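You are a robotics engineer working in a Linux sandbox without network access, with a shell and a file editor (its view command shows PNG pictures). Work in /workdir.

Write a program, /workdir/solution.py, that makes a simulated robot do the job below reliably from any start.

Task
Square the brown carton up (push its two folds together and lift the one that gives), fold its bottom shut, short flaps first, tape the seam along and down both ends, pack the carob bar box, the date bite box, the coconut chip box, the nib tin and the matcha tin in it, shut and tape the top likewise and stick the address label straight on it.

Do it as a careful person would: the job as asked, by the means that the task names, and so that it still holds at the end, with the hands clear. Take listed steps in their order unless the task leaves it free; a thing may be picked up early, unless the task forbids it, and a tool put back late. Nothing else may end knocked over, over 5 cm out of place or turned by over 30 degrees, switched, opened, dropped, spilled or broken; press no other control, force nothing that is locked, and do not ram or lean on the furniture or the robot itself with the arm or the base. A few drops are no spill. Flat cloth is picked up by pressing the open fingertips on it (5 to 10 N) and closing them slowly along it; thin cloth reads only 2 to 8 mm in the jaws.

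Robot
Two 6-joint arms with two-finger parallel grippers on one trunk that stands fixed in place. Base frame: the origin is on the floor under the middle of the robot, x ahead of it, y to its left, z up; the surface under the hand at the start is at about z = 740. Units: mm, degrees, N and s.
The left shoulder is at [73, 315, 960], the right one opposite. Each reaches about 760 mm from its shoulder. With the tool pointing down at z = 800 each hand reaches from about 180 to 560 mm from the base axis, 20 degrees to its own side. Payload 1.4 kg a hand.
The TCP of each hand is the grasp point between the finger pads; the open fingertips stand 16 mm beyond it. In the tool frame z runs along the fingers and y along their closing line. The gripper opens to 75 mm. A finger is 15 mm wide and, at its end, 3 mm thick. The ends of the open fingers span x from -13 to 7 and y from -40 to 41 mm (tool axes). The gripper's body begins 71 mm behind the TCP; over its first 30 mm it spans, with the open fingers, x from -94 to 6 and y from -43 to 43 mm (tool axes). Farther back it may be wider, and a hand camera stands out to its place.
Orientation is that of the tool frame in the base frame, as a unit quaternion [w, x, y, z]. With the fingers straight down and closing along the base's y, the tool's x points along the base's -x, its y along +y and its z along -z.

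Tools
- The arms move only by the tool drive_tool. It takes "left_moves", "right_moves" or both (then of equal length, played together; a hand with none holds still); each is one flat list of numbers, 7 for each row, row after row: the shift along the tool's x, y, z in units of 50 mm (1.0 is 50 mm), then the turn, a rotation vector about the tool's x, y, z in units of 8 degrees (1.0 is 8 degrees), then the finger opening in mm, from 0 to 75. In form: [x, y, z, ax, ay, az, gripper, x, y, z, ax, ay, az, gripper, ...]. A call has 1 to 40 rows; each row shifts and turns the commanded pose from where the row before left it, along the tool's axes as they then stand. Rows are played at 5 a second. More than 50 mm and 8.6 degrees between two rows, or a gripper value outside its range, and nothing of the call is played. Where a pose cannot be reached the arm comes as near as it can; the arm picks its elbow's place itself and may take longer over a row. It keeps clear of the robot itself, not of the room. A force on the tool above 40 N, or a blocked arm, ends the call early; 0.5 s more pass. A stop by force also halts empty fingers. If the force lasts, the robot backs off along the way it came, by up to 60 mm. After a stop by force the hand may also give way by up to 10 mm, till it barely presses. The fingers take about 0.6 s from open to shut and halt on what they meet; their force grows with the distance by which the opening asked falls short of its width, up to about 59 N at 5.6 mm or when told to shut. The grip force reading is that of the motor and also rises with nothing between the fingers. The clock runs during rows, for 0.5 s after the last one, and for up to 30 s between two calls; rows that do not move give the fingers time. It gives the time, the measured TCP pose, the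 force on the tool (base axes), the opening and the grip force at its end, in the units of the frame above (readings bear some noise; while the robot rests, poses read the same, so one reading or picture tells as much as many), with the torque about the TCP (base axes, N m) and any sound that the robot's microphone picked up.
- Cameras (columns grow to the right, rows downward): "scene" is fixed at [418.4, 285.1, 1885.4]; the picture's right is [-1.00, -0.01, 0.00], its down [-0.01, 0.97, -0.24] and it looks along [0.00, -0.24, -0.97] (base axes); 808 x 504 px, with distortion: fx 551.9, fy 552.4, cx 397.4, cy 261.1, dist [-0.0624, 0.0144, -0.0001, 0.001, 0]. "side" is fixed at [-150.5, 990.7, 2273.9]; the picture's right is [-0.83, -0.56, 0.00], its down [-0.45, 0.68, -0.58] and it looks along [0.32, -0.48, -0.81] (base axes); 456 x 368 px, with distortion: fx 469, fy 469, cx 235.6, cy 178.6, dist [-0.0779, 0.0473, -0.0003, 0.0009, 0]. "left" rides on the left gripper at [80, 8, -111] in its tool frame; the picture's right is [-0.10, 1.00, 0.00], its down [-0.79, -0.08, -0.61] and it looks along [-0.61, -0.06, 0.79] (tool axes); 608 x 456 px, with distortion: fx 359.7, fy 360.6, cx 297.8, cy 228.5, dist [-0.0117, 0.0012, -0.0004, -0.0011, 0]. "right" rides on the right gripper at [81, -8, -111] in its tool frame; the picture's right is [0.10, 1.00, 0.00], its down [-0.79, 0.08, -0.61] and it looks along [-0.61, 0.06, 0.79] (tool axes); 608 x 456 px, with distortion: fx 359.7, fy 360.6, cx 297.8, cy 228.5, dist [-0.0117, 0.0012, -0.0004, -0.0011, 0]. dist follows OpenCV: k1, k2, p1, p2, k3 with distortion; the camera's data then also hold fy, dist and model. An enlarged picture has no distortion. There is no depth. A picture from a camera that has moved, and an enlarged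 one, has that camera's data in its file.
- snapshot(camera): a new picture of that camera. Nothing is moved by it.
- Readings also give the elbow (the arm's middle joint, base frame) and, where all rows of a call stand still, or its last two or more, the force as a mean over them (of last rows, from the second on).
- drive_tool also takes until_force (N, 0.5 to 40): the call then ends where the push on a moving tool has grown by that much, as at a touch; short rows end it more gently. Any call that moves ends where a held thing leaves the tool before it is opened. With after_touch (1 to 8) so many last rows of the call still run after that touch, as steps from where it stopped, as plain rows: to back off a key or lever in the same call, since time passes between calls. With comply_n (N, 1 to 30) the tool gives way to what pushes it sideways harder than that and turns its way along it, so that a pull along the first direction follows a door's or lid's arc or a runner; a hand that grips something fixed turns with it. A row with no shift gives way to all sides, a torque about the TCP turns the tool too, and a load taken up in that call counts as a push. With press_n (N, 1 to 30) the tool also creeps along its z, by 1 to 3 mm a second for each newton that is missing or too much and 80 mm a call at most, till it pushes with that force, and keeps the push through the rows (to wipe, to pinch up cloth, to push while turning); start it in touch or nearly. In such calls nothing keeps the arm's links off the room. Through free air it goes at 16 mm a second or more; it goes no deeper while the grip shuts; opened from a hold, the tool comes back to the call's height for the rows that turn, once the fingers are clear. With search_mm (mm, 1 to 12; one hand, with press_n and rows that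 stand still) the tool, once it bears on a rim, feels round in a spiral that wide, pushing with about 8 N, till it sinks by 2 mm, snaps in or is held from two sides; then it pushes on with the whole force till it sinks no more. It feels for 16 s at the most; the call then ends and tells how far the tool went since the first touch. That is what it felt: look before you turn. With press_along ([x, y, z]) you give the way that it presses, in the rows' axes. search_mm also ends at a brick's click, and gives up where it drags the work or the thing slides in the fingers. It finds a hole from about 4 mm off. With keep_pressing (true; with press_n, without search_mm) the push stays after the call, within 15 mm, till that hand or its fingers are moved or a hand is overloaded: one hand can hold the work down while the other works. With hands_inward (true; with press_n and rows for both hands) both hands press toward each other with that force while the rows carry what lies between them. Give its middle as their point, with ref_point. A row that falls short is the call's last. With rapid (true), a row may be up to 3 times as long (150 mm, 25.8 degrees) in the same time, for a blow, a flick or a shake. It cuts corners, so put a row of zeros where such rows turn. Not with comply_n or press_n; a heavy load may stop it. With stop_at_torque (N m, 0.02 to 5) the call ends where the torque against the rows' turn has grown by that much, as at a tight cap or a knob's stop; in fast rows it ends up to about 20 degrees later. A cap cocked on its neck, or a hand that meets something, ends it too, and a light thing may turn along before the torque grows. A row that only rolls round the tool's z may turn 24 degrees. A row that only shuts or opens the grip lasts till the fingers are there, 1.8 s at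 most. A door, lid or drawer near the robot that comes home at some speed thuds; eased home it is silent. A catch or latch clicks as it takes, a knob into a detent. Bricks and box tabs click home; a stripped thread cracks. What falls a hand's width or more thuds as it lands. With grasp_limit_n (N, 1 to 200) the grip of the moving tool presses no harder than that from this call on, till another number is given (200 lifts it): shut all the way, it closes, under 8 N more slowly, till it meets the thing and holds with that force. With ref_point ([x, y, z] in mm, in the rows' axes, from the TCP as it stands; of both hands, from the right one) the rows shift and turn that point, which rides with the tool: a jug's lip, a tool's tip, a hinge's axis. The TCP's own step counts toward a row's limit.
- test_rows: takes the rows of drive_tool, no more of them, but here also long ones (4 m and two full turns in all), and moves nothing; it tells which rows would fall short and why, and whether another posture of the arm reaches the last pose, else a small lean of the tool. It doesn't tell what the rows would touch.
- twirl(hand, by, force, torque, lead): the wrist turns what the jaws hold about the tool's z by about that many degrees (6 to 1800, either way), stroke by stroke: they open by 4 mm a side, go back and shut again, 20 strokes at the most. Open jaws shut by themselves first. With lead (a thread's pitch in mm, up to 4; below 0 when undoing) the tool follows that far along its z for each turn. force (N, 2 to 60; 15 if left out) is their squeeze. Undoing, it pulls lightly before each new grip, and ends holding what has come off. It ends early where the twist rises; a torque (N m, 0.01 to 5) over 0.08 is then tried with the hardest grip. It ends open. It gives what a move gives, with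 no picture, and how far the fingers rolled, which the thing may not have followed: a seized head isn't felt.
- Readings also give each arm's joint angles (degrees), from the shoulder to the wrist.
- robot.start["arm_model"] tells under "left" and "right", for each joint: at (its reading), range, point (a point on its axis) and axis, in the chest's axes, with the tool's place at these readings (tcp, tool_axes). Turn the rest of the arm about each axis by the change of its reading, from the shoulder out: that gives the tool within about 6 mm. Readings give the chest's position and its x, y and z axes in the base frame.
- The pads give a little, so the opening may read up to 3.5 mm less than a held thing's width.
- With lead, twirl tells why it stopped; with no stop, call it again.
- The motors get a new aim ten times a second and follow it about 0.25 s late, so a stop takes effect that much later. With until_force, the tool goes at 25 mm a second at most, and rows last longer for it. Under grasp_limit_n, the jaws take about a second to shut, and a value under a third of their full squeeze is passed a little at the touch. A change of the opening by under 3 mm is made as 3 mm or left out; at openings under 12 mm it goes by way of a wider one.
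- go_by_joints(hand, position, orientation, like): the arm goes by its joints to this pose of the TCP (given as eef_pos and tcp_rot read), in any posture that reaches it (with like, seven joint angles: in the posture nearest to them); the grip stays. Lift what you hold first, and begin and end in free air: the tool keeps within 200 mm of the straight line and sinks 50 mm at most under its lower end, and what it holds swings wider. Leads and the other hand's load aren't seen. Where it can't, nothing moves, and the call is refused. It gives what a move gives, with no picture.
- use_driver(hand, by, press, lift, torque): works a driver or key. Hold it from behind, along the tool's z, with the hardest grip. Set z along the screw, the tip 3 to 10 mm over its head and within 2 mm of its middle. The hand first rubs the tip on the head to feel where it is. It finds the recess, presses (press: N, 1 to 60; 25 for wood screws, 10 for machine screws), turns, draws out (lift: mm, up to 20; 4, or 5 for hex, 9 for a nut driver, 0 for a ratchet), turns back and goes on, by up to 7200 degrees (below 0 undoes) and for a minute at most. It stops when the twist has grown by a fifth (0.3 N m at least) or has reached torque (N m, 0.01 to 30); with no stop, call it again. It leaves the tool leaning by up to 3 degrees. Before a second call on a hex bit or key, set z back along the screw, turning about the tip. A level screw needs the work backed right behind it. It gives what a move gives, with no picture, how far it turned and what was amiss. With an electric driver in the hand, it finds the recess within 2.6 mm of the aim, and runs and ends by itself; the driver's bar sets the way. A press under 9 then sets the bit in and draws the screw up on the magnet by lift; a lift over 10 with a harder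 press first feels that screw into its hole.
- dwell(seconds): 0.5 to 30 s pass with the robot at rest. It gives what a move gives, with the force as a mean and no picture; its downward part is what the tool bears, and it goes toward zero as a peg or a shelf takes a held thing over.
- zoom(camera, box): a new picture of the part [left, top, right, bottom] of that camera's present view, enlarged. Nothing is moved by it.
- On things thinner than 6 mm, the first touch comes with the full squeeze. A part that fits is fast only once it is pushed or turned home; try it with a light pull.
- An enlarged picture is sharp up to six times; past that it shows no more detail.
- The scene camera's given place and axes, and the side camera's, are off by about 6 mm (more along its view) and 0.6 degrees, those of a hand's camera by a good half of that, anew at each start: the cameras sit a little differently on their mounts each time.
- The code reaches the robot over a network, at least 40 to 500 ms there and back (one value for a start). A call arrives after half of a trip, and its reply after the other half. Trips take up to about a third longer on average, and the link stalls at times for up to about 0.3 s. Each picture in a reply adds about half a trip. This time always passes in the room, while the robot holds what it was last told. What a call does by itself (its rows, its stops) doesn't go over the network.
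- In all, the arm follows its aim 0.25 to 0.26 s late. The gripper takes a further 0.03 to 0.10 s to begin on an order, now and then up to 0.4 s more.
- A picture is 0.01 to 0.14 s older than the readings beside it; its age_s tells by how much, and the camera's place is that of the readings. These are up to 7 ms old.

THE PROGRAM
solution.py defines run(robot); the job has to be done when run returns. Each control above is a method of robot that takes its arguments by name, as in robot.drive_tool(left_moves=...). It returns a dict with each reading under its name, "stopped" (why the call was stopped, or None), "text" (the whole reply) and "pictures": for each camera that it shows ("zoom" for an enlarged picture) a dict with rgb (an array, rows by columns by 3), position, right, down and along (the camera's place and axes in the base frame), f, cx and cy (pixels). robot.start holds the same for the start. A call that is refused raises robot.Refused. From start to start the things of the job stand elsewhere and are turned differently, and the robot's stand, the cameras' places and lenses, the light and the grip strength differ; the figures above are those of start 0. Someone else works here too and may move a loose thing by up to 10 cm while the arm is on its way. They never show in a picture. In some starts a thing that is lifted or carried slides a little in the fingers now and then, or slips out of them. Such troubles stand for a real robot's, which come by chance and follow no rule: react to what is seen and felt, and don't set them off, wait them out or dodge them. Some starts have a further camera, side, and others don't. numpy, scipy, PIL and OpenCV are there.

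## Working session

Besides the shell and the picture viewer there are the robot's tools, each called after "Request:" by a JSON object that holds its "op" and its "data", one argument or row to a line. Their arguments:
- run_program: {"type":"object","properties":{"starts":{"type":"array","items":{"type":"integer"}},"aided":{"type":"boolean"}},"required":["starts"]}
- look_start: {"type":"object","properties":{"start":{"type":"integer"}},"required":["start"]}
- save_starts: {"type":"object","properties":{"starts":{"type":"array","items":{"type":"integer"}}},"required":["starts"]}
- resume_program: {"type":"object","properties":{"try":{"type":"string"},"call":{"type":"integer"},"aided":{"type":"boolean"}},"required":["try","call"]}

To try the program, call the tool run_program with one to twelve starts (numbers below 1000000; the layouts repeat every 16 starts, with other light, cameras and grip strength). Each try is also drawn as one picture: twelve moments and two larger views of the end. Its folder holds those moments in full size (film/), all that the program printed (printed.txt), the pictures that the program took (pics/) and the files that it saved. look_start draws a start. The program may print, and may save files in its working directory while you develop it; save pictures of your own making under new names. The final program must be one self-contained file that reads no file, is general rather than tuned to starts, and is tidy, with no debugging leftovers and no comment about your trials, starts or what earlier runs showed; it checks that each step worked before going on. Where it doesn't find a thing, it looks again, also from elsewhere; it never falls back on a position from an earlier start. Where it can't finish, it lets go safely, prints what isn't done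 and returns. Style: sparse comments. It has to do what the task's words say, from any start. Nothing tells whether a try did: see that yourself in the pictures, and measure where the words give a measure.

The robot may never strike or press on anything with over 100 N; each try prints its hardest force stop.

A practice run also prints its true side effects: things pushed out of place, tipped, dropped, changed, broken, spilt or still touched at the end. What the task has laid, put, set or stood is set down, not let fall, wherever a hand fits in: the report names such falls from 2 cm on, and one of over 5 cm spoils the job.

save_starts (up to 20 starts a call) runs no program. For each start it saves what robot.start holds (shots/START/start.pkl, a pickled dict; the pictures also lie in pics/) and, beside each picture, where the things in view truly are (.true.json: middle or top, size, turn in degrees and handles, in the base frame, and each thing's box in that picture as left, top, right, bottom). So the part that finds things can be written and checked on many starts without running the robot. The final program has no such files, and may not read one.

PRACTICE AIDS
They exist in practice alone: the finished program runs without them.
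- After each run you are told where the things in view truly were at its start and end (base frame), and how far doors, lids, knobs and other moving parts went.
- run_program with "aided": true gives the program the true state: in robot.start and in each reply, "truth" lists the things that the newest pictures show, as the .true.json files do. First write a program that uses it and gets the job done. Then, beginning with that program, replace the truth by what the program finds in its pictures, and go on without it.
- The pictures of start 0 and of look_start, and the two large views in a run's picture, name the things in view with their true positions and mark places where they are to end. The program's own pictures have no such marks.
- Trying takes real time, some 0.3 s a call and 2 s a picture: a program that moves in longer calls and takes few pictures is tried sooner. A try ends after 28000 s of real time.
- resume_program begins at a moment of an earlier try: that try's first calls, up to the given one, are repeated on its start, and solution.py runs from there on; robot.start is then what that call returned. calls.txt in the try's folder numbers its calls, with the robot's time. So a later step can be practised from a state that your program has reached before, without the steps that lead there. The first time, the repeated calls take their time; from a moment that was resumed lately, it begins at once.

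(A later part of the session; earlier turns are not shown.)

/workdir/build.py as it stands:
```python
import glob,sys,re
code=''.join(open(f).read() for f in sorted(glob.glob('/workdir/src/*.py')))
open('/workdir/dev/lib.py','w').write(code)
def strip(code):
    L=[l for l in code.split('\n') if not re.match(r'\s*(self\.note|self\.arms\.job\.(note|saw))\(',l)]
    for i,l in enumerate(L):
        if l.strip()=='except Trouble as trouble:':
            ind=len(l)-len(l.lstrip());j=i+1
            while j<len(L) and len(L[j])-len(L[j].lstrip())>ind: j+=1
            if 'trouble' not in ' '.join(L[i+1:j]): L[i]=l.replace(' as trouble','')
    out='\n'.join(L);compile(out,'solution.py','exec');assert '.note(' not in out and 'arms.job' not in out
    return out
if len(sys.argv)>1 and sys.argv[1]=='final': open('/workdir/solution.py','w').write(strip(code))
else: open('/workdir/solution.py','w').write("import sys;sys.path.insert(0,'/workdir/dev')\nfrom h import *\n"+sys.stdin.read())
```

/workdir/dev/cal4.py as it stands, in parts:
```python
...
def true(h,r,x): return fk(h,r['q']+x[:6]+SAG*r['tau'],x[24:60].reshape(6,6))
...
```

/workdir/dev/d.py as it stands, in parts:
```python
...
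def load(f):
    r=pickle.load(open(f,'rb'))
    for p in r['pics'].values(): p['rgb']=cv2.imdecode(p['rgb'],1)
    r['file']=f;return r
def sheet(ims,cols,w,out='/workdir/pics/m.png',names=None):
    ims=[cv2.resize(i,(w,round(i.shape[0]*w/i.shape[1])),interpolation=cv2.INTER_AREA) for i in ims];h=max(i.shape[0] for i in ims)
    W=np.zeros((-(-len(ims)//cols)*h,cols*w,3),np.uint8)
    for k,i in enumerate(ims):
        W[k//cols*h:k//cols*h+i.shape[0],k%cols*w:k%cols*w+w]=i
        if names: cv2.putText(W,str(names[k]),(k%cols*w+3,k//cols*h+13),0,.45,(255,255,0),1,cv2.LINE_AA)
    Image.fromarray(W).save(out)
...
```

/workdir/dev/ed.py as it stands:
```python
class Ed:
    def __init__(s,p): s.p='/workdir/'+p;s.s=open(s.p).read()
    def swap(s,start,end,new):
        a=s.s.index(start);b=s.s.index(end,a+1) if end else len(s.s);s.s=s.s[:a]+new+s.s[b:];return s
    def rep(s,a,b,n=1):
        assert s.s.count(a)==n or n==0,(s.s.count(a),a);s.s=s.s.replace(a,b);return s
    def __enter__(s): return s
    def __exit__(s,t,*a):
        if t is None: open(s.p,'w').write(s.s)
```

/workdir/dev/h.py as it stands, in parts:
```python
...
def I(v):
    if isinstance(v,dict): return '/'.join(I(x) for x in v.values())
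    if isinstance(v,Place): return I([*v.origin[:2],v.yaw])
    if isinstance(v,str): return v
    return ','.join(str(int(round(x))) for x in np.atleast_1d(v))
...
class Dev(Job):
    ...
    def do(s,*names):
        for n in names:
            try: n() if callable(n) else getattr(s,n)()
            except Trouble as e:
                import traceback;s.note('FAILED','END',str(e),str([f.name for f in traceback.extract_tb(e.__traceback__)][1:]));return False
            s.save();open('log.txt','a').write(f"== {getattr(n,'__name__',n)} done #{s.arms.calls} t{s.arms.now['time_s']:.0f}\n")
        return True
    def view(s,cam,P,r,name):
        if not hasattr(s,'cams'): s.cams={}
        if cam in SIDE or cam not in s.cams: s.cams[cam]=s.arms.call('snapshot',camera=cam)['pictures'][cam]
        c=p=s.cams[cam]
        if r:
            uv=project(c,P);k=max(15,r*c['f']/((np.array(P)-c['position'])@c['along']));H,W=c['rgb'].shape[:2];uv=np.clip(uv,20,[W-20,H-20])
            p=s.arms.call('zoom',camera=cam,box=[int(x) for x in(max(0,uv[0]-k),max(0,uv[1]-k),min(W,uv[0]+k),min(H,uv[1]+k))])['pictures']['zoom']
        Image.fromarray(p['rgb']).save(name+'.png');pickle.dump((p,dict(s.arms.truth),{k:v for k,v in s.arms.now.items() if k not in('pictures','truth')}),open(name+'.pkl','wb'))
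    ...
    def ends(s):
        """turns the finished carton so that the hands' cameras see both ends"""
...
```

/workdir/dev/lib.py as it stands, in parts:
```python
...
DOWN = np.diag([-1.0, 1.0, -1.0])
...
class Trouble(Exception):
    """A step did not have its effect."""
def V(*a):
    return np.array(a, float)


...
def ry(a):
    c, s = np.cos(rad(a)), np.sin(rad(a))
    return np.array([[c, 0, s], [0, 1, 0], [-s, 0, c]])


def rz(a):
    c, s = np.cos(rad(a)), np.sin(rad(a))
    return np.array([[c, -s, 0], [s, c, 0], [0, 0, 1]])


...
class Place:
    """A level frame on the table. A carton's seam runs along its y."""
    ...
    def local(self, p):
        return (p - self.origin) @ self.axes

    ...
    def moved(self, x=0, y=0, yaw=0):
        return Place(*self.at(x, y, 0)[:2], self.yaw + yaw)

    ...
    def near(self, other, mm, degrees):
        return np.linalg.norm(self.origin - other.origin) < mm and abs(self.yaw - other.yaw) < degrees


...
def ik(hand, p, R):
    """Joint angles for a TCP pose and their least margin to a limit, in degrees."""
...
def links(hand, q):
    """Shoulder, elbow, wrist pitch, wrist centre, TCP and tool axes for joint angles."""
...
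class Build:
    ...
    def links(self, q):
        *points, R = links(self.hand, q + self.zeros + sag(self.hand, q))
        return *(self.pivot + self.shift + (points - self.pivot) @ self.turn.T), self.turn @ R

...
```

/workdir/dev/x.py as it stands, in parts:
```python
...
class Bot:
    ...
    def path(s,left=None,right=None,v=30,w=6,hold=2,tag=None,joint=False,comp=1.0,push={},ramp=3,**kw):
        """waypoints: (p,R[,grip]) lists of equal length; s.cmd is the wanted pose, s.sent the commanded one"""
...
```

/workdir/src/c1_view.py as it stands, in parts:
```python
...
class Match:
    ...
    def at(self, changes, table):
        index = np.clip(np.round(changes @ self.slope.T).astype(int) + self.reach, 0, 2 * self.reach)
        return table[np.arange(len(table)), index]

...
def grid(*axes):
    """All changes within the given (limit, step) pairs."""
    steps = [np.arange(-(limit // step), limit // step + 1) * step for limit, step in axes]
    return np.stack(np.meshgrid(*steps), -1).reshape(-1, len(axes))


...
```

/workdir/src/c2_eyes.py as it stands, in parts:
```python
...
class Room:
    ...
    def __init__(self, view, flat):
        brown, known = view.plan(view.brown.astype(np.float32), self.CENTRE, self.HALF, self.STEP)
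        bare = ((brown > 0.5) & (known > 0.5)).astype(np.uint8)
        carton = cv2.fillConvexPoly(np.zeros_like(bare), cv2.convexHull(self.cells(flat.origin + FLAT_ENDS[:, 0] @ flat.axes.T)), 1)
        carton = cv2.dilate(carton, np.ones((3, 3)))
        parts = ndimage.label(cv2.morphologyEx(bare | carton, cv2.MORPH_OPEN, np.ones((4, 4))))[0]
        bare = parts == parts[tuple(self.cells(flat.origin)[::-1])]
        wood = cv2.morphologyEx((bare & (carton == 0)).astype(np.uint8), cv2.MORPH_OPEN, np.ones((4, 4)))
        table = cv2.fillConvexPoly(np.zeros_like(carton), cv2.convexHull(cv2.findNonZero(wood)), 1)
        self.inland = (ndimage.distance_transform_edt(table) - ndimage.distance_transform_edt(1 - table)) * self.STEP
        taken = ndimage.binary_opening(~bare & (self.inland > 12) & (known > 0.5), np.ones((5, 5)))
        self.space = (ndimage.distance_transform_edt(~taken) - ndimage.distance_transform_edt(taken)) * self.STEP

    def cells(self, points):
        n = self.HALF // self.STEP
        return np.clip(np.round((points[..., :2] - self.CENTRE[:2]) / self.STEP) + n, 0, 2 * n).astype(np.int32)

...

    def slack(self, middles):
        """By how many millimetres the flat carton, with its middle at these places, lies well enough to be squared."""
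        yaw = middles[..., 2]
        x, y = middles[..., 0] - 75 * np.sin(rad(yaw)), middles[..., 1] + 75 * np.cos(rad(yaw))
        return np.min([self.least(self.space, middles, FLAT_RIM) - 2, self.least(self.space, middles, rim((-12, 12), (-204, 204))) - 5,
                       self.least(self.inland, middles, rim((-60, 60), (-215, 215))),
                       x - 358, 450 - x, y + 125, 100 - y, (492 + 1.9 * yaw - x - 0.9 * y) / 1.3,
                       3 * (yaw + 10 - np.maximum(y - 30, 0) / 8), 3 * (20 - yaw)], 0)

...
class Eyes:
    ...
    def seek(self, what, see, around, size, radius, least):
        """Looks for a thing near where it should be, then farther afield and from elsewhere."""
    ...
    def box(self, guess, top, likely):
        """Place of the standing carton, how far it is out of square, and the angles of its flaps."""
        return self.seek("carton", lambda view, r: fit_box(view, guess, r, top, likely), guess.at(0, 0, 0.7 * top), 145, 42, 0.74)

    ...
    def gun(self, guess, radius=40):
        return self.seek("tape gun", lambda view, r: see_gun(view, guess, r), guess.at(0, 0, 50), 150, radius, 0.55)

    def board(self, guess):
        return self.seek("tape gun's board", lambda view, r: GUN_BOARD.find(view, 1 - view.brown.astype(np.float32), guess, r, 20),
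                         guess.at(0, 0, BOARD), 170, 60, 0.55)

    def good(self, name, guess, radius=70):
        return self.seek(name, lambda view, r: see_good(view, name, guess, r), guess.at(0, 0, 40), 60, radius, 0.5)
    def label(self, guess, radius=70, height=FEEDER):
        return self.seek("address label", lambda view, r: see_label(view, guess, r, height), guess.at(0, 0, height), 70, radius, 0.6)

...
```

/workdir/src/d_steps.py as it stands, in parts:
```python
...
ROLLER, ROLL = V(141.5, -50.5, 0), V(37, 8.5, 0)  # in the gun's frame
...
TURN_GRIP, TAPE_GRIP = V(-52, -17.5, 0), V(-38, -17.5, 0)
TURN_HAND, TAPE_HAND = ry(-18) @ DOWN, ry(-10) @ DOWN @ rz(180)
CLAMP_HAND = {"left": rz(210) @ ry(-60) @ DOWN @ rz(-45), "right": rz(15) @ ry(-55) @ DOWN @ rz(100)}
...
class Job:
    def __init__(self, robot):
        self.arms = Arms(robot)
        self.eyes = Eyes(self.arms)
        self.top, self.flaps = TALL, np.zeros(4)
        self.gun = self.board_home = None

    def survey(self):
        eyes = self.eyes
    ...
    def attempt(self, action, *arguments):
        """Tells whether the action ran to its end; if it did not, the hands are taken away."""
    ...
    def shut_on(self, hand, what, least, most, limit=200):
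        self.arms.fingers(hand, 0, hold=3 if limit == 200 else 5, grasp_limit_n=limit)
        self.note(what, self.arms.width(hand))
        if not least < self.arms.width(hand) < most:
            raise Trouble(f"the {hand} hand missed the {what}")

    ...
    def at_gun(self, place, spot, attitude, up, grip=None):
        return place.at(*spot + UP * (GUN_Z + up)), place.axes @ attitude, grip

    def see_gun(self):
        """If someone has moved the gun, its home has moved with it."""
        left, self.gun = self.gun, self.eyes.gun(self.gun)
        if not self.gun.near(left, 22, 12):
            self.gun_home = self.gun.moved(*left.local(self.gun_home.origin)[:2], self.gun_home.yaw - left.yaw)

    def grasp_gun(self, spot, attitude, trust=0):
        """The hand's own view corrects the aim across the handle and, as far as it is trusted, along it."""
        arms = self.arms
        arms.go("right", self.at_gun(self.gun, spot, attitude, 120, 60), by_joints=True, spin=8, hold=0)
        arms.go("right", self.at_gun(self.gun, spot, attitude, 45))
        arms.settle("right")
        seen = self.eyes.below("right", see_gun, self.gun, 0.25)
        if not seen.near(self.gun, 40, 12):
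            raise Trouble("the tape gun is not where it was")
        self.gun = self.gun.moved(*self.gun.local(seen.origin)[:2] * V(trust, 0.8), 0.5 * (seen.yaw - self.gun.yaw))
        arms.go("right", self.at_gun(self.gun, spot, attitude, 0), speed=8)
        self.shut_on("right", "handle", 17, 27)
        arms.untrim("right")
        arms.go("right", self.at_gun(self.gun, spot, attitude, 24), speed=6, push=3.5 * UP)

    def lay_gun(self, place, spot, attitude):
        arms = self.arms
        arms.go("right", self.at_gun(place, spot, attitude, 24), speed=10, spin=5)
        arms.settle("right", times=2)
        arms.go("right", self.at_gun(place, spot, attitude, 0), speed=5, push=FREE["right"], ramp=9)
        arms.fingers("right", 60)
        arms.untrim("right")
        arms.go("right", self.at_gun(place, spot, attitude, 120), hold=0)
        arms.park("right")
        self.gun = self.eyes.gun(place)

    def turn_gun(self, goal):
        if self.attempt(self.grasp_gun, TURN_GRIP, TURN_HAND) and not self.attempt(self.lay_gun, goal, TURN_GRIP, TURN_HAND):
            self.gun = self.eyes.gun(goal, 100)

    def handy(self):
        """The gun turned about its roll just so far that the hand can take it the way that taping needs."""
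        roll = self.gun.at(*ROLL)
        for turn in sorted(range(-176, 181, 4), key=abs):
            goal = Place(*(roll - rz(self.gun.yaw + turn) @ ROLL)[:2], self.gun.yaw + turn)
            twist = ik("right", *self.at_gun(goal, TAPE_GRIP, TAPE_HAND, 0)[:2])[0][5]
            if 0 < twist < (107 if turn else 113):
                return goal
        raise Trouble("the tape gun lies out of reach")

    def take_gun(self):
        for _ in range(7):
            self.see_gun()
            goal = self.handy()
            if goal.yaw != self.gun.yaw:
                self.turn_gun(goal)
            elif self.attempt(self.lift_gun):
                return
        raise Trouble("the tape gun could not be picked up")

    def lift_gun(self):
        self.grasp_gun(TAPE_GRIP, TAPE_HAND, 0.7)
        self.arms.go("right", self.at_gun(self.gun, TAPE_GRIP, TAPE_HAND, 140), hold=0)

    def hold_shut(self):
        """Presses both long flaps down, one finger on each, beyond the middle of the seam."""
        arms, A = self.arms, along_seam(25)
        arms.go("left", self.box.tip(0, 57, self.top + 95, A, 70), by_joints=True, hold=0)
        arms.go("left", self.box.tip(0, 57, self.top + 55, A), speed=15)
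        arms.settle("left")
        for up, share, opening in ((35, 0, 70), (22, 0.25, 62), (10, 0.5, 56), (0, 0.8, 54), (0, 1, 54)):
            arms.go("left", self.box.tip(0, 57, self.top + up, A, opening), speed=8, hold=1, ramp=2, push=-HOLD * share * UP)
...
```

View /workdir/pics/m.png

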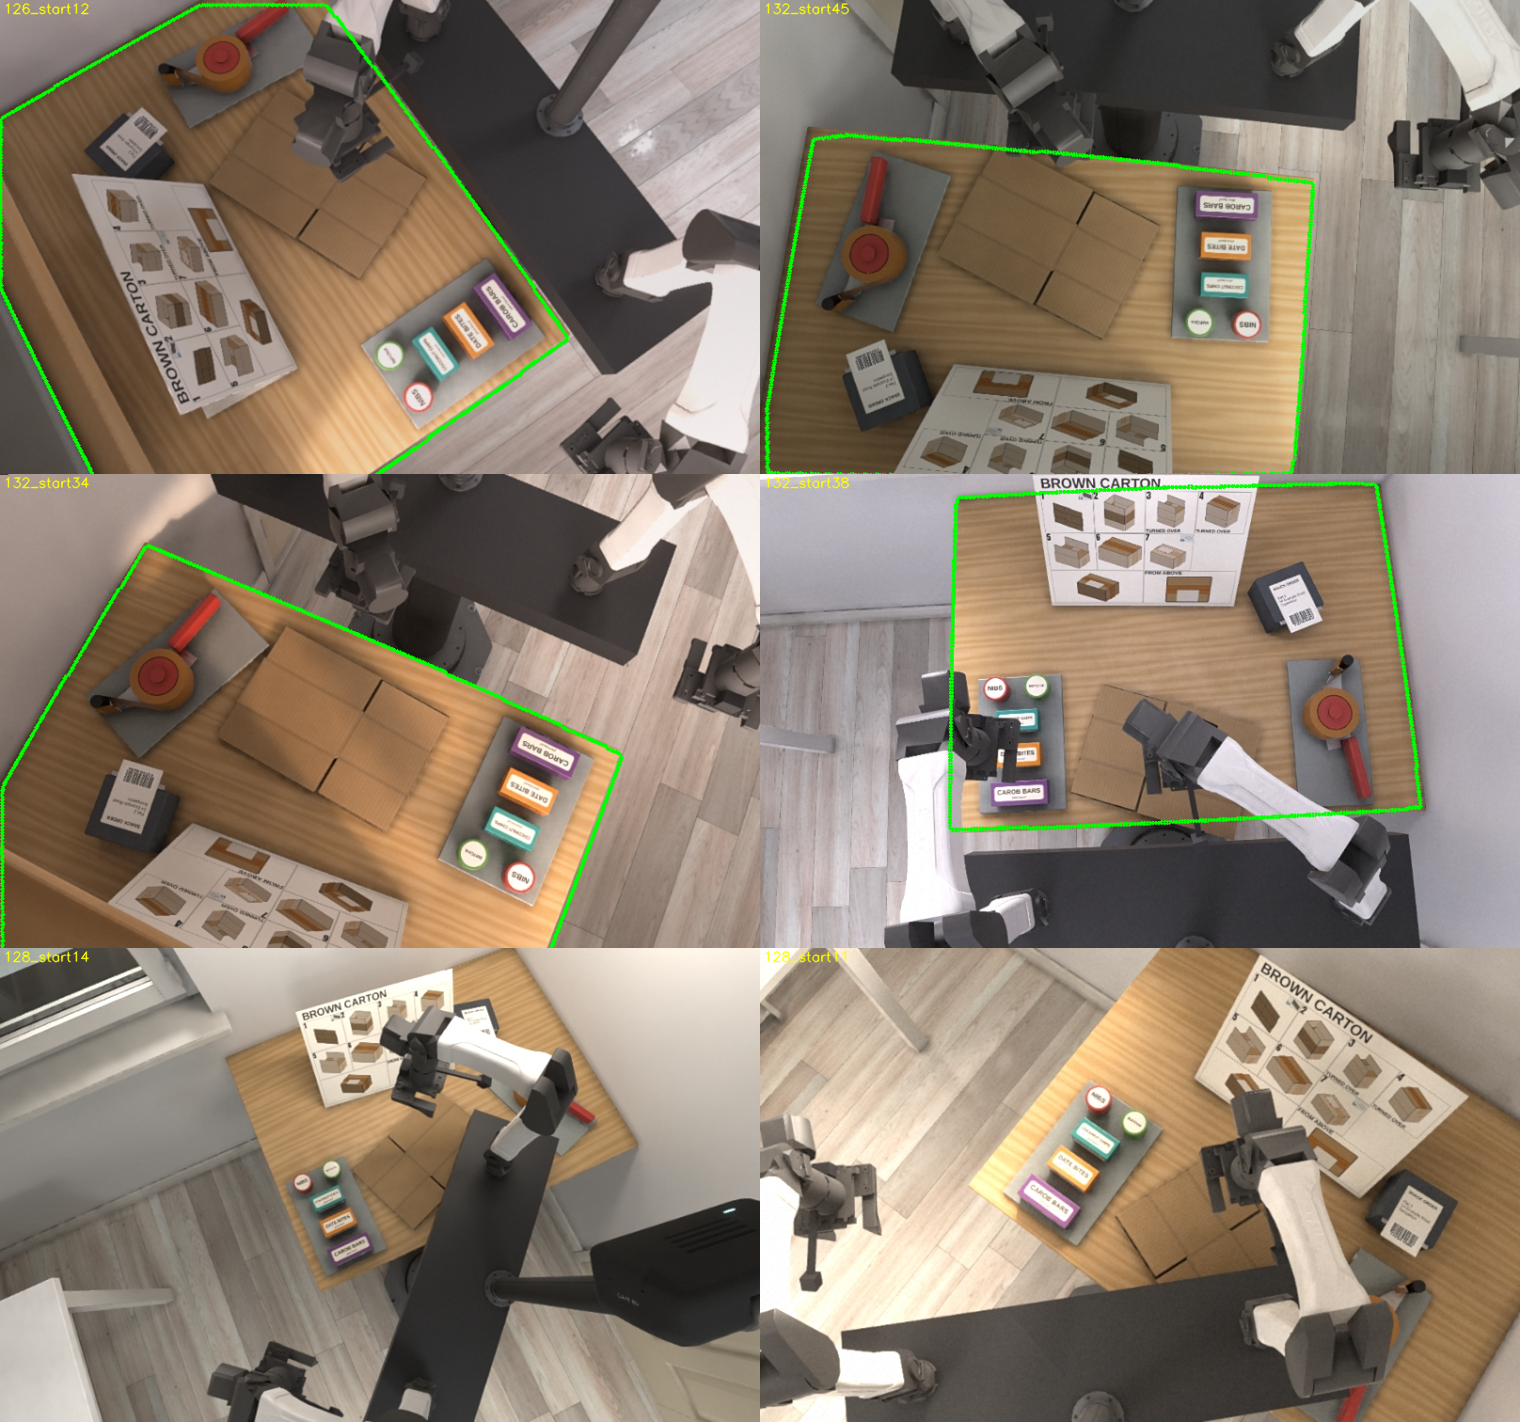

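```bash
cd /workdir && cp -r src src_old5 && cat > /tmp/e.py <<'E'
import sys;sys.path.insert(0,'/workdir/dev')
from ed import Ed
with Ed('src/c2_eyes.py') as e:
    e.rep('''    def slack(self, middles):''','''    def off_edge(self, point, mm):
        """Tells whether the table goes on so far to the right of a point; a wall may stand where it ends."""
        return self.inland[tuple(self.cells(point - V(0, mm, 0))[::-1])] > 0

    def slack(self, middles):''')
    e.rep('''        return self.seek("tape gun", lambda view, r: see_gun(view, guess, r), guess.at(0, 0, 50), 150, radius, 0.55)
''','''        try:
            return self.seek("tape gun", lambda view, r: see_gun(view, guess, r), guess.at(0, 0, 50), 150, radius, 0.55)
        except Trouble:
            if radius > 200:
                raise
            return self.gun(self.gun(guess, 330))
''')
with Ed('src/d_steps.py') as e:
    e.rep('''TURN_HAND, TAPE_HAND = ry(-18) @ DOWN, ry(-10) @ DOWN @ rz(180)''','''TAPE_HAND = ry(-10) @ DOWN @ rz(180)''')
    e.rep('''        self.gun = self.board_home = None
''','''        self.gun = self.board_home = None
        self.gun_held = False
''')
    e.rep('''        if not self.gun.near(left, 22, 12):
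            self.gun_home = self.gun.moved(*left.local(self.gun_home.origin)[:2], self.gun_home.yaw - left.yaw)
''','''        if not self.gun_held and not self.gun.near(left, 22, 12):
            self.gun_home = self.gun.moved(*left.local(self.gun_home.origin)[:2], self.gun_home.yaw - left.yaw)
        self.gun_held = False
''')
    e.rep('''        self.shut_on("right", "handle", 17, 27)
''','''        self.gun_held = True
        self.shut_on("right", "handle", 17, 27)
''')
    e.rep('''        self.gun = self.eyes.gun(place)

''','''        self.gun = place
        self.see_gun()

''')
    e.swap('''    def turn_gun(self, goal):''','''    def lift_gun(self):''','''    def turn_gun(self, goal):
        """The hand leans less where its camera would come near the table's edge."""
        for pitch in (18, 6, -6):
            hand = ry(-pitch) @ DOWN
            p, R, _ = self.at_gun(self.gun, TURN_GRIP, hand, 0)
            if self.room.off_edge(p + R @ V(90, 0, -120), 25):
                break
        if self.attempt(self.grasp_gun, TURN_GRIP, hand):
            self.attempt(self.lay_gun, goal, TURN_GRIP, hand)

    def handy(self, place, spare):
        """Tells whether the hand can take a gun that lies there the way that taping needs."""
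        q = ik("right", *self.at_gun(place, TAPE_GRIP, TAPE_HAND, 0)[:2])[0]
        return 0 < q[5] < 113 - 6 * spare and self.room.off_edge(links("right", q)[3], 78 + 22 * spare)

    def handy_place(self):
        """The gun's home, turned about the roll and shifted no more than it takes."""
        home = self.gun_home
        for turn, shift in sorted(grid((176, 4), (80, 10)), key=lambda change: np.abs(change) @ (1, 0.2)):
            place = Place(*(home.at(*ROLL) - rz(home.yaw + turn) @ ROLL)[:2] + V(0, shift), home.yaw + turn)
            if self.handy(place, 1):
                return place
        raise Trouble("the tape gun lies out of reach")

    def take_gun(self):
        for _ in range(7):
            self.see_gun()
            goal = self.handy_place()
            if not self.handy(self.gun, 0) or not self.gun.near(goal, 40, 15):
                self.turn_gun(goal)
            elif self.attempt(self.lift_gun):
                return
        raise Trouble("the tape gun could not be picked up")

''')
E
python /tmp/e.py && grep -n "def grid" -A6 src/c1_view.py && python build.py <<'E'
def run(robot):
    j=Dev(robot);j.gun_held=True;j.board_home=None;j.quiet=('fold','roll')
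    j.gun_home=Place(453,-453,-3)
    j.do('tape','gun_back');j.view('scene',j.box.at(0,0,100),330,'end')
E
cd dev && cat > w3.py <<'E'
from d import *
def state(run):
    with open(run+'/state2.pkl','rb') as f:
        v=None
        try:
            while 1: k,v=pickle.load(f)
        except EOFError: pass
    return pickle.loads(v)
for run in sorted(glob.glob('/workdir/runs/126_*')+glob.glob('/workdir/runs/132_*')):
    s=state(run)[0];j=Job.__new__(Job);j.__dict__.update(s);j.room=pickle.load(open('/workdir/rooms/%s.pkl'%s['tag'],'rb'))[0]
    p=j.handy_place();print(run[-11:],j.gun_home,'->',p,'roll shift',I((p.at(*ROLL)-j.gun_home.at(*ROLL))[:2]),'roller-label',I(j.label.local(p.at(*ROLLER))[:2]))
E
python w3.py
```

```text
214:def grid(*axes):
215-    """All changes within the given (limit, step) pairs."""
216-    steps = [np.arange(-(limit // step), limit // step + 1) * step for limit, step in axes]
217-    return np.stack(np.meshgrid(*steps), -1).reshape(-1, len(axes))
218-
219-
220-def flat_lines():
/126_start0 463,-343,-5 -> 484,-372,51 roll shift 0,0 roller-label -130,13
/126_start1 388,-323,13 -> 402,-359,45 roll shift 0,-20 roller-label -116,63
126_start12 382,-503,7 -> 392,-438,35 roll shift 0,80 roller-label -104,49
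/126_start2 510,-343,-13 -> 536,-329,59 roll shift 0,50 roller-label -98,50
/126_start3 506,-314,12 -> 529,-324,60 roll shift 0,10 roller-label -108,-13
/126_start9 464,-452,22 -> 473,-441,42 roll shift 0,20 roller-label -131,69
132_start32 445,-346,-5 -> 466,-375,51 roll shift 0,0 roller-label -131,12
132_start33 369,-332,14 -> 381,-366,42 roll shift 0,-20 roller-label -116,56
132_start34 518,-349,-13 -> 544,-335,59 roll shift 0,50 roller-label -101,51
132_start37 355,-350,5 -> 369,-369,41 roll shift 0,0 roller-label -102,-24
132_start38 386,-341,8 -> 405,-322,52 roll shift 0,40 roller-label -113,64
132_start39 465,-431,-7 -> 480,-448,41 roll shift 0,10 roller-label -129,-39
132_start40 483,-416,29 -> 489,-441,41 roll shift 0,-20 roller-label -100,-24
132_start42 349,-387,9 -> 358,-410,33 roll shift 0,-10 roller-label -89,-53
132_start45 440,-502,-2 -> 453,-454,38 roll shift 0,70 roller-label -108,40
132_start47 459,-339,7 -> 478,-360,51 roll shift 0,0 roller-label -149,64
```

```bash
cd /workdir && cat > /tmp/e.py <<'E'
import sys;sys.path.insert(0,'/workdir/dev')
from ed import Ed
with Ed('src/c2_eyes.py') as e:
    e.rep('''        """Tells whether the table goes on so far to the right of a point; a wall may stand where it ends."""
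        return self.inland[tuple(self.cells(point - V(0, mm, 0))[::-1])] > 0
''','''        """False if the table is seen to end within so many millimetres to the right of a point; a wall may stand there."""
        return not self.beyond[tuple(self.cells(point - V(0, mm, 0))[::-1])]
''')
    e.rep('''        taken = ndimage''','''        self.beyond = ndimage.binary_opening((table == 0) & (known > 0.5), np.ones((6, 6)))
        taken = ndimage''')
with Ed('src/d_steps.py') as e:
    e.rep('''        for turn, shift in sorted(grid((176, 4), (80, 10)), key=lambda change: np.abs(change) @ (1, 0.2)):
            place = Place(*(home.at(*ROLL) - rz(home.yaw + turn) @ ROLL)[:2] + V(0, shift), home.yaw + turn)
''','''        for turn, shift in sorted(grid((176, 4), (30, 10)) + V(0, 30), key=lambda change: np.abs(change) @ (1, 0.2)):
            place = Place(*(home.at(*ROLL) - rz(home.yaw + turn) @ ROLL)[:2] + shift * V(-0.4, 1), home.yaw + turn)
''')
E
python /tmp/e.py && python build.py <<'E'
def run(robot):
    j=Dev(robot);j.gun_held=True;j.board_home=None;j.quiet=('fold','roll')
    j.gun_home=Place(453,-453,-3);j.room.beyond=j.room.inland<0
    j.do('tape','gun_back');j.view('scene',j.box.at(0,0,100),330,'end')
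E
cd dev; sed -i 's/^    p=j.handy_place/    v=pickle.load(open("\/workdir\/rooms\/%s.pkl"%s["tag"],"rb"))[1]["scene"];known=v.plan(v.brown.astype(np.float32),Room.CENTRE,Room.HALF,Room.STEP)[1];j.room.beyond=ndimage.binary_opening((j.room.inland<0)\&(known>.5),np.ones((6,6)))\n    p=j.handy_place/' w3.py; python w3.py
```

```text
/126_start0 463,-343,-5 -> 484,-372,51 roll shift 0,0 roller-label -130,13
/126_start1 388,-323,13 -> 404,-340,49 roll shift 0,0 roller-label -111,90
126_start12 382,-503,7 -> 389,-514,27 roll shift 0,0 roller-label -128,-45
/126_start2 510,-343,-13 -> 516,-329,59 roll shift -20,50 roller-label -118,53
/126_start3 506,-314,12 -> 525,-324,60 roll shift -4,10 roller-label -112,-14
/126_start9 464,-452,22 -> 465,-441,42 roll shift -8,20 roller-label -138,73
132_start32 445,-346,-5 -> 466,-375,51 roll shift 0,0 roller-label -131,12
132_start33 369,-332,14 -> 383,-347,46 roll shift 0,0 roller-label -112,84
132_start34 518,-349,-13 -> 524,-335,59 roll shift -20,50 roller-label -121,54
132_start37 355,-350,5 -> 369,-369,41 roll shift 0,0 roller-label -102,-24
132_start38 386,-341,8 -> 389,-322,52 roll shift -16,40 roller-label -128,69
132_start39 465,-431,-7 -> 476,-448,41 roll shift -4,10 roller-label -133,-39
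132_start40 483,-416,29 -> 491,-423,45 roll shift 0,0 roller-label -99,4
132_start42 349,-387,9 -> 360,-402,37 roll shift 0,0 roller-label -96,-35
132_start45 440,-502,-2 -> 427,-463,34 roll shift -24,60 roller-label -137,35
132_start47 459,-339,7 -> 478,-360,51 roll shift 0,0 roller-label -149,64
```

Request:
{"op": "resume_program", "data": {
  "try": "132_start45",
  "call": 508,
  "aided": true
}}

```text
start 45: the program ran to its end; ended at 1288 s after 110 calls; force stops 0; side effects: none; picture: runs/133_start45/film.png
truly, at the start (base frame, mm): brown carton middle [457.0, -45.0, 742.0], turned -111.0 degrees; carob bar box middle [330.0, 222.0, 764.0], turned -87.0 degrees; brown carton inside top [415.0, -29.0, 818.0], turned -111.0 degrees; date bite box middle [409.0, 227.0, 766.0], turned -87.0 degrees; coconut chip box middle [484.0, 231.0, 766.0], turned -87.0 degrees; nib tin middle [554.0, 280.0, 767.0], turned -87.0 degrees; matcha tin middle [559.0, 190.0, 767.0], turned -87.0 degrees; address label middle [721.0, -392.0, 815.0], turned -62.0 degrees; brown carton back bottom flap middle [320.0, -153.0, 751.0], turned to 0.0 degrees (shut 90.0, open 0.0); brown carton right bottom flap middle [311.0, -187.0, 744.0], turned to -0.0 degrees (shut 90.0, open 0.0); brown carton front bottom flap middle [374.0, -13.0, 742.0], turned to 0.0 degrees (shut 90.0, open 0.0); brown carton left bottom flap middle [390.0, 18.0, 748.0], turned to 0.0 degrees (shut 90.0, open 0.0); brown carton back wall middle [403.0, -185.0, 751.0], turned to 178.0 degrees (shut 90.0, open 0.0); brown carton left wall middle [470.0, -13.0, 748.0], turned to 2.0 degrees (shut 90.0, open 0.0); brown carton back top flap middle [486.0, -217.0, 751.0],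 turned to 0.0 degrees (shut 90.0, open 0.0); brown carton front top flap middle [540.0, -77.0, 742.0], turned to 0.0 degrees (shut 90.0, open 0.0)
truly, at the end (base frame, mm): brown carton middle [423.0, -90.0, 792.0], turned 150.0 degrees; carob bar box middle [500.0, -3.0, 762.0], turned -29.0 degrees; brown carton inside top [462.0, -24.0, 748.0], turned 150.0 degrees; date bite box middle [466.0, -65.0, 764.0], turned -30.0 degrees; coconut chip box middle [460.0, -67.0, 800.0], turned -31.0 degrees; nib tin middle [530.0, -21.0, 799.0], turned -114.0 degrees; matcha tin middle [473.0, 6.0, 796.0], turned -102.0 degrees; address label middle [721.0, -392.0, 815.0], turned -62.0 degrees; red tape gun middle [456.0, -452.0, 777.0], turned -3.0 degrees; tape gun board middle [464.0, -446.0, 744.0], turned -102.0 degrees; snack board middle [439.0, 228.0, 744.0], turned -87.0 degrees; brown carton front top flap middle [442.0, -57.0, 843.0], turned to 90.3 degrees (shut 90.0, open 0.0)
truly, parts that move: brown carton back bottom flap turns from 90 (shut) to 0 (open) degrees: 0 at the start, -32 to 90.3 on the way, 90 at the end; brown carton right bottom flap turns from 90 (shut) to 0 (open) degrees: -0 at the start, -0 to 101.7 on the way, 89.7 at the end; brown carton front bottom flap turns from 90 (shut) to 0 (open) degrees: 0 at the start, -4.5 to 90.3 on the way, 90 at the end; brown carton left bottom flap turns from 90 (shut) to 0 (open) degrees: 0 at the start, 0 to 105.2 on the way, 89.7 at the end; brown carton back wall turns from 90 (shut) to 0 (open) degrees: 178 at the start, 45 to 178 on the way, 90.5 at the end; brown carton left wall turns from 90 (shut) to 0 (open) degrees: 2 at the start, 2 to 135 on the way, 89.5 at the end; brown carton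 back top flap turns from 90 (shut) to 0 (open) degrees: 0 at the start, -2 to 90.3 on the way, 90.3 at the end; brown carton front top flap turns from 90 (shut) to 0 (open) degrees: 0 at the start, -0.6 to 90.3 on the way, 90.3 at the end
resumed at 509 err 0.7
#510 saw tape gun scene 444,-525,37 0.86 err -1,2,0
#514 saw below right 444,-527,38 0.67 err 0,-2,0
#516 handle 22
#526 saw tape gun scene 459,-452,37 0.87 err -2,1,0
#527 saw tape gun scene 458,-452,37 0.87 err -3,1,0
#531 saw below right 456,-456,37 0.78 err -2,-4,0
#533 handle 22
#543 shut -1,58,-5
#598 saw tape gun scene 459,-452,37 0.87 err -2,2,1
#599 saw shut carton scene 453,-28,60 100 0.85
#600 saw tape gun scene 459,-452,37 0.87 err -2,2,1
#604 saw below right 466,-450,35 0.58 err 7,2,-1
#606 handle 22
#616 saw tape gun scene 447,-454,-3 0.87 err -1,2,0
#617 saw tape gun scene 447,-454,-3 0.87 err -1,2,0
```

```bash
cd /workdir; ls shots; ls shots/11 shots/11/pics; python - <<'E'
import json,glob
for s in (11,14):
    T={}
    for f in glob.glob(f'shots/{s}/pics/*.true.json'):
        d=json.load(open(f))
        for t in (d if isinstance(d,list) else d.get('things',d.get('truth'))): T[t['name']]=t
    print(s)
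    for k,t in T.items():
        if 'flap' in k: continue
        print('  ',k,[round(x) for x in t['centre']],t.get('size'),t.get('yaw'))
E
grep -h "truly, at the start" runs/128_start11/printed.txt | head -2; sed -n 1,232p src/c1_view.py | sed -n 1,110p
```

```text
0
1
10
11
12
13
14
15
2
3
4
5
6
7
8
9
shots/11:
pics
room.pkl
start.pkl

shots/11/pics:
000_left.json
000_left.png
000_left.true.json
000_right.json
000_right.png
000_right.true.json
000_scene.json
000_scene.png
000_scene.true.json
000_side.json
000_side.png
000_side.true.json
11
   brown carton [265, -236, 742] [220.0, 101.0, 4.0] -156.0
   carob bar box [357, 47, 764] [120.0, 50.0, 32.0] -134.0


class View:
    """A picture with its camera."""

    def __init__(self, picture):
        self.rgb = picture["rgb"]
        self.size = V(*self.rgb.shape[1::-1])
        self.position, self.axes = V(*picture["position"]), V(picture["right"], picture["down"], picture["along"]).T
        self.given = self.position, self.axes
        self.focal, self.centre = V(picture["f"], picture.get("fy") or picture["f"]), V(picture["cx"], picture["cy"])
        self.dist = np.zeros(5) if picture.get("dist") is None else V(*picture["dist"])
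        r, g, b = np.log(self.rgb.astype(np.float32) + 6).transpose(2, 0, 1)
        self.colour = np.dstack([(r + g + b) / 3, r - b, 2 * g - r - b])  # brightness, warmth, greenness
        warmth, greenness = cv2.blur(self.colour[..., 1:], (3, 3)).transpose(2, 0, 1)
        brown = (warmth > 0.3) & (np.abs(greenness) < 0.35)
        self.wood = np.median(warmth[brown]) if brown.any() else 0.6
        self.brown = (warmth > 0.5 * self.wood) & (np.abs(greenness - 0.1) < 0.4)
        grey = cv2.morphologyEx((warmth < 0.5 * self.wood).astype(np.uint8), cv2.MORPH_OPEN, np.ones((13, 13)))
        self.clear = 1 - cv2.dilate(grey, np.ones((9, 9))).astype(np.float32)  # away from grey things
        self.near_brown = cv2.dilate(self.brown.astype(np.float32), np.ones((7, 7)))
        self.open = np.ones_like(self.clear)  # not behind the robot

    def project(self, points):
        d = (np.asarray(points, float) - self.position) @ self.axes
        x, y = np.moveaxis(d[..., :2] / np.maximum(d[..., 2:], 1), -1, 0)
        k1, k2, p1, p2, k3 = self.dist
        r = np.minimum(x * x + y * y, 2)
        g = 1 + r * (k1 + r * (k2 + r * k3))
        return self.centre + self.focal * np.stack([x * g + 2 * p1 * x * y + p2 * (r + 2 * x * x),
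                                                    y * g + 2 * p2 * x * y + p1 * (r + 2 * y * y)], -1)

    def rays(self, pixels):
        n = (np.asarray(pixels, float) - self.centre) / self.focal
        n = cv2.undistortPoints(n.reshape(-1, 1, 2), np.eye(3), self.dist).reshape(n.shape)
        return n @ self.axes[:, :2].T + self.axes[:, 2]

    def on_plane(self, pixels, z):
        d = self.rays(pixels)
        return self.position + d * ((z - self.position[2]) / np.minimum(d[..., 2:], -1e-3))

    def scale(self, point):
        """Pixels to a millimetre."""
        return self.focal[0] / np.maximum((point - self.position) @ self.axes[:, 2], 1)

    def inside(self, pixels, border=0):
        return np.all((pixels >= border) & (pixels <= self.size - 1 - border), -1)

    def sample(self, image, pixels):
        flat = pixels.reshape(len(pixels), -1, 2).astype(np.float32)
        values = cv2.remap(image, flat, None, cv2.INTER_LINEAR, borderMode=cv2.BORDER_REPLICATE)
        return values.reshape(pixels.shape[:-1] + image.shape[2:])

    def cover(self, chain, opening, own=False):
        """Marks what an arm hides; of its own arm a hand's camera sees only the gripper."""
        *points, p, R = chain
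        w = opening / 2
        solids = [[(x, s * y, z) for xs, ys, z in (((-9, 8), (w - 1, w + 5), 18), ((-94, 8), (w - 3, w + 30), -68)) for x in xs for y in ys]
                  for s in (1, -1)] + [[(x, y, z) for x in (-94, 10) for y in (-48, 48) for z in (-68, -95)]]
        for solid in solids:
            corners = p + V(*solid) @ R.T
            if own or self.scale(corners).max() < 5:
                outline = np.clip(self.project(corners), -3000, 3000).astype(np.int32)
                cv2.fillConvexPoly(self.open, cv2.convexHull(outline), 0)
        for centre, radius in [] if own else spheres(chain):
            if self.scale(centre) < 5:
                u, v = np.clip(self.project(centre), -3000, 3000)
                cv2.circle(self.open, (int(u), int(v)), int(radius * self.scale(centre)), 0, -1)
        self.clear *= self.open

    def hue(self, angle, least=0.15):
        """How strongly each pixel has the colour that lies at this angle from warm towards green."""
        along, across = (self.colour[..., 1:] @ rz(angle)[:2, :2].astype(np.float32)).transpose(2, 0, 1)
        return np.clip((along - np.abs(across) - least) / 0.35, 0, 1)

    def plan(self, image, centre, half, step):
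        """The image as it lies on the level plane through centre; rows run along y, columns along x."""
        ticks = np.arange(-(half // step), half // step + 1) * step
        pixels = self.project(centre + np.stack([*np.meshgrid(ticks, ticks), np.zeros((len(ticks),) * 2)], -1))
        blur = max(1, round(step * self.scale(centre)))
        return self.sample(cv2.blur(image, (blur | 1, blur | 1)), pixels), self.sample(self.open, pixels) * self.inside(pixels)


def spheres(chain):
    a, b, c, w, p, R = chain
    stations = (a, b, c, w, p + R @ V(-44, 0, -105))
    return [(point, 48) for line in zip(stations, stations[1:]) for point in np.linspace(*line, 8)] + [
        (p + R @ V(x, 0, -115), 22) for x in (20, 50, 80)]


def block(xs, ys, zs):
    return V(*[(x, y, z) for x in xs for y in ys for z in zs])


def drum(x, y, radius, zs):
    return V(*[(x + radius * np.cos(a), y + radius * np.sin(a), z) for a in rad(np.arange(0, 360, 15)) for z in zs])


class Pattern:
    """Convex solids that stand out in an image, less their holes, which do not; both within the outline count."""

    def __init__(self, solids, holes=(), border=6):
        self.solids, self.holes, self.border = solids, holes, border
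        corners = np.vstack(solids)
        self.height, self.radius = corners[:, 2].max(), np.hypot(*corners[:, :2].T).max() + border

    def stencil(self, view, place, step):
        centre, outlines = place.at(0, 0, self.height), []
        for solid in (*self.solids, *self.holes):
            ray = place.origin + solid @ place.axes.T - view.positionTraceback (most recent call last):
  File "<stdin>", line 10, in <module>
KeyError: 'centre'
```

Request:
{"op": "look_start", "data": {
  "start": 11
}}

```text
time_s: 0.0
left_eef_pos: [314.5, 350.8, 954.2]
left_tcp_rot: [-0.008, -0.004, 1.0, -0.001]
left_wrist_force: [0.2, -0.4, 0.3]
left_ft_torque: [0.02, 0.01, -0.01]
left_gripper_width: 74.9
left_finger_force: 0.0
left_joint angles: [-9.6, 7.8, 0.0, 102.3, 70.8, 90.1, -9.2]
left_elbow: [115.0, 309.0, 1222.1]
right_eef_pos: [264.7, -292.6, 953.7]
right_tcp_rot: [0.001, -0.001, 1.0, 0.004]
right_wrist_force: [0.3, -0.8, 0.3]
right_ft_torque: [0.01, -0.03, 0.0]
right_gripper_width: 74.9
right_finger_force: 0.0
right_joint angles: [1.4, -4.9, 0.0, 115.2, 69.5, 89.5, 1.3]
right_elbow: [57.0, -299.8, 1223.1]
chest position: [0.1, 0.0, 960.0]
chest axes: [[1.0, 0.0, 0.0], [0.0, 1.0, 0.0], [0.0, 0.0, 1.0]]
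pictures: runs/134_start11/pics/000_scene.png, runs/134_start11/pics/000_right.png, runs/134_start11/pics/000_left.png, runs/134_start11/pics/000_side.png
```

```bash
cd /workdir && python - <<'E'
import json,glob
for s in (11,14):
    T={}
    for f in glob.glob(f'shots/{s}/pics/*.true.json'):
        d=json.load(open(f))
        for t in (d if isinstance(d,list) else d.get('things',d.get('truth'))): T[t['name']]=t
    print(s)
    for k,t in T.items():
        if 'flap' in k or 'centre' not in t: continue
        print('  ',k,[round(x) for x in t['centre']],t.get('size'),t.get('yaw'))
E
cat runs/128_start11/log.txt runs/128_start14/log.txt | cut -c1-150 | grep -v "!! reach" | head -50; ls runs/128_start11 runs/128_start14 | head -70 | tr '\n' ' '
```

```text
11
   brown carton [265, -236, 742] [220.0, 101.0, 4.0] -156.0
   carob bar box [357, 47, 764] [120.0, 50.0, 32.0] -134.0
   date bite box [414, -9, 766] [95.0, 48.0, 36.0] -134.0
   coconut chip box [468, -62, 766] [90.0, 45.0, 36.0] -134.0
   nib tin [551, -80, 767] [54.0, 54.0, 38.0] -134.0
   matcha tin [488, -145, 767] [54.0, 54.0, 38.0] -134.0
   address label [206, -633, 815] [76.0, 114.0, 0.0] -133.0
   brown carton left wall [297, -222, 748] None None
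   brown carton back wall [128, -297, 751] None None
14
   brown carton [274, -226, 742] [220.0, 101.0, 4.0] -114.0
   carob bar box [350, 38, 764] [120.0, 50.0, 32.0] -134.0
   date bite box [408, -18, 766] [95.0, 48.0, 36.0] -134.0
   coconut chip box [461, -70, 766] [90.0, 45.0, 36.0] -134.0
   nib tin [544, -88, 767] [54.0, 54.0, 38.0] -134.0
   matcha tin [482, -153, 767] [54.0, 54.0, 38.0] -134.0
   address label [230, -723, 815] [76.0, 114.0, 0.0] -146.0
   brown carton back wall [213, -363, 751] None None
   brown carton left wall [288, -194, 748] None None
#4 saw flat carton scene 267,-243,-66 0.81 err 0,0,1
#5 saw flat carton scene 267,-243,-66 0.79 err 0,0,1
#9 build left 0 0,0,0,0,0,0,0,0,0,0,0,0,0,0,0,0,0,0
#9 build left 0 0,0,0,0,0,0,0,0,0,0,0,0,0,0,0,0,0,0
#11 saw flat carton scene 267,-243,-66 0.79 err 0,0,1
#13 build left 0 0,0,0,0,0,0,0,0,0,0,0,0,0,0,0,0,0,0
#13 build left 0 0,0,0,0,0,0,0,0,0,0,0,0,0,0,0,0,0,0
#15 saw flat carton scene 267,-243,-66 0.79 err 0,0,1
#17 build left 0 0,0,0,0,0,0,0,0,0,0,0,0,0,0,0,0,0,0
#17 build left 0 0,0,0,0,0,0,0,0,0,0,0,0,0,0,0,0,0,0
#19 saw flat carton scene 267,-243,-66 0.79 err 0,0,1
#19 FAILED END the hands' cameras did not see the carton well ['survey', 'survey']
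#4 saw flat carton scene 266,-225,-23 0.76 err 0,0,1
#5 saw flat carton scene 265,-223,-23 0.70 err 0,0,1
#9 build left 0 0,0,0,0,0,0,0,0,0,0,0,0,0,0,0,0,0,0
#9 build left 0 0,0,0,0,0,0,0,0,0,0,0,0,0,0,0,0,0,0
#11 saw flat carton scene 265,-224,-23 0.70 err 0,0,1
#13 build left 0 0,0,0,0,0,0,0,0,0,0,0,0,0,0,0,0,0,0
#13 build left 0 0,0,0,0,0,0,0,0,0,0,0,0,0,0,0,0,0,0
#15 saw flat carton scene 265,-224,-23 0.69 err 0,0,1
#17 build left 0 0,0,0,0,0,0,0,0,0,0,0,0,0,0,0,0,0,0
#17 build left 0 0,0,0,0,0,0,0,0,0,0,0,0,0,0,0,0,0,0
#19 saw flat carton scene 265,-224,-23 0.70 err 0,0,1
#19 FAILED END the hands' cameras did not see the carton well ['survey', 'survey']
runs/128_start11: calls.txt end.pkl end.png film film.png log.txt pics printed.txt saw_0004_flat.pkl saw_0005_flat.pkl saw_0011_flat.pkl saw_0015_flat.pkl saw_0019_flat.pkl solution.py state2.pkl  runs/128_start14: calls.txt end.pkl end.png film film.png log.txt pics printed.txt saw_0004_flat.pkl saw_0005_flat.pkl saw_0011_flat.pkl saw_0015_flat.pkl saw_0019_flat.pkl solution.py state2.pkl 
```

```bash
cd /workdir/dev && cat > w4.py <<'E'
from d import *
ims=[]
for s in (11,14):
    st=pickle.load(open(f'/workdir/shots/{s}/start.pkl','rb'))
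    for cam in ('scene','side'):
        if cam in st['pictures']: ims.append(st['pictures'][cam]['rgb']);print(s,cam,I(st['pictures'][cam]['position']))
for s in (11,14):
    f=sorted(glob.glob(f'/workdir/runs/128_start{s}/pics/*scene*.png'));print(f[:3],len(f))
    ims.append(np.array(Image.open(f'/workdir/runs/128_start{s}/end.png').convert('RGB')))
sheet(ims,3,560)
E
python w4.py
```

```text
11 scene 122,-94,1878
11 side 879,922,1335
14 scene 249,93,1885
14 side 846,527,1303
['/workdir/runs/128_start11/pics/000_scene.png', '/workdir/runs/128_start11/pics/024_scene.png'] 2
['/workdir/runs/128_start14/pics/000_scene.png', '/workdir/runs/128_start14/pics/023_scene.png'] 2
```

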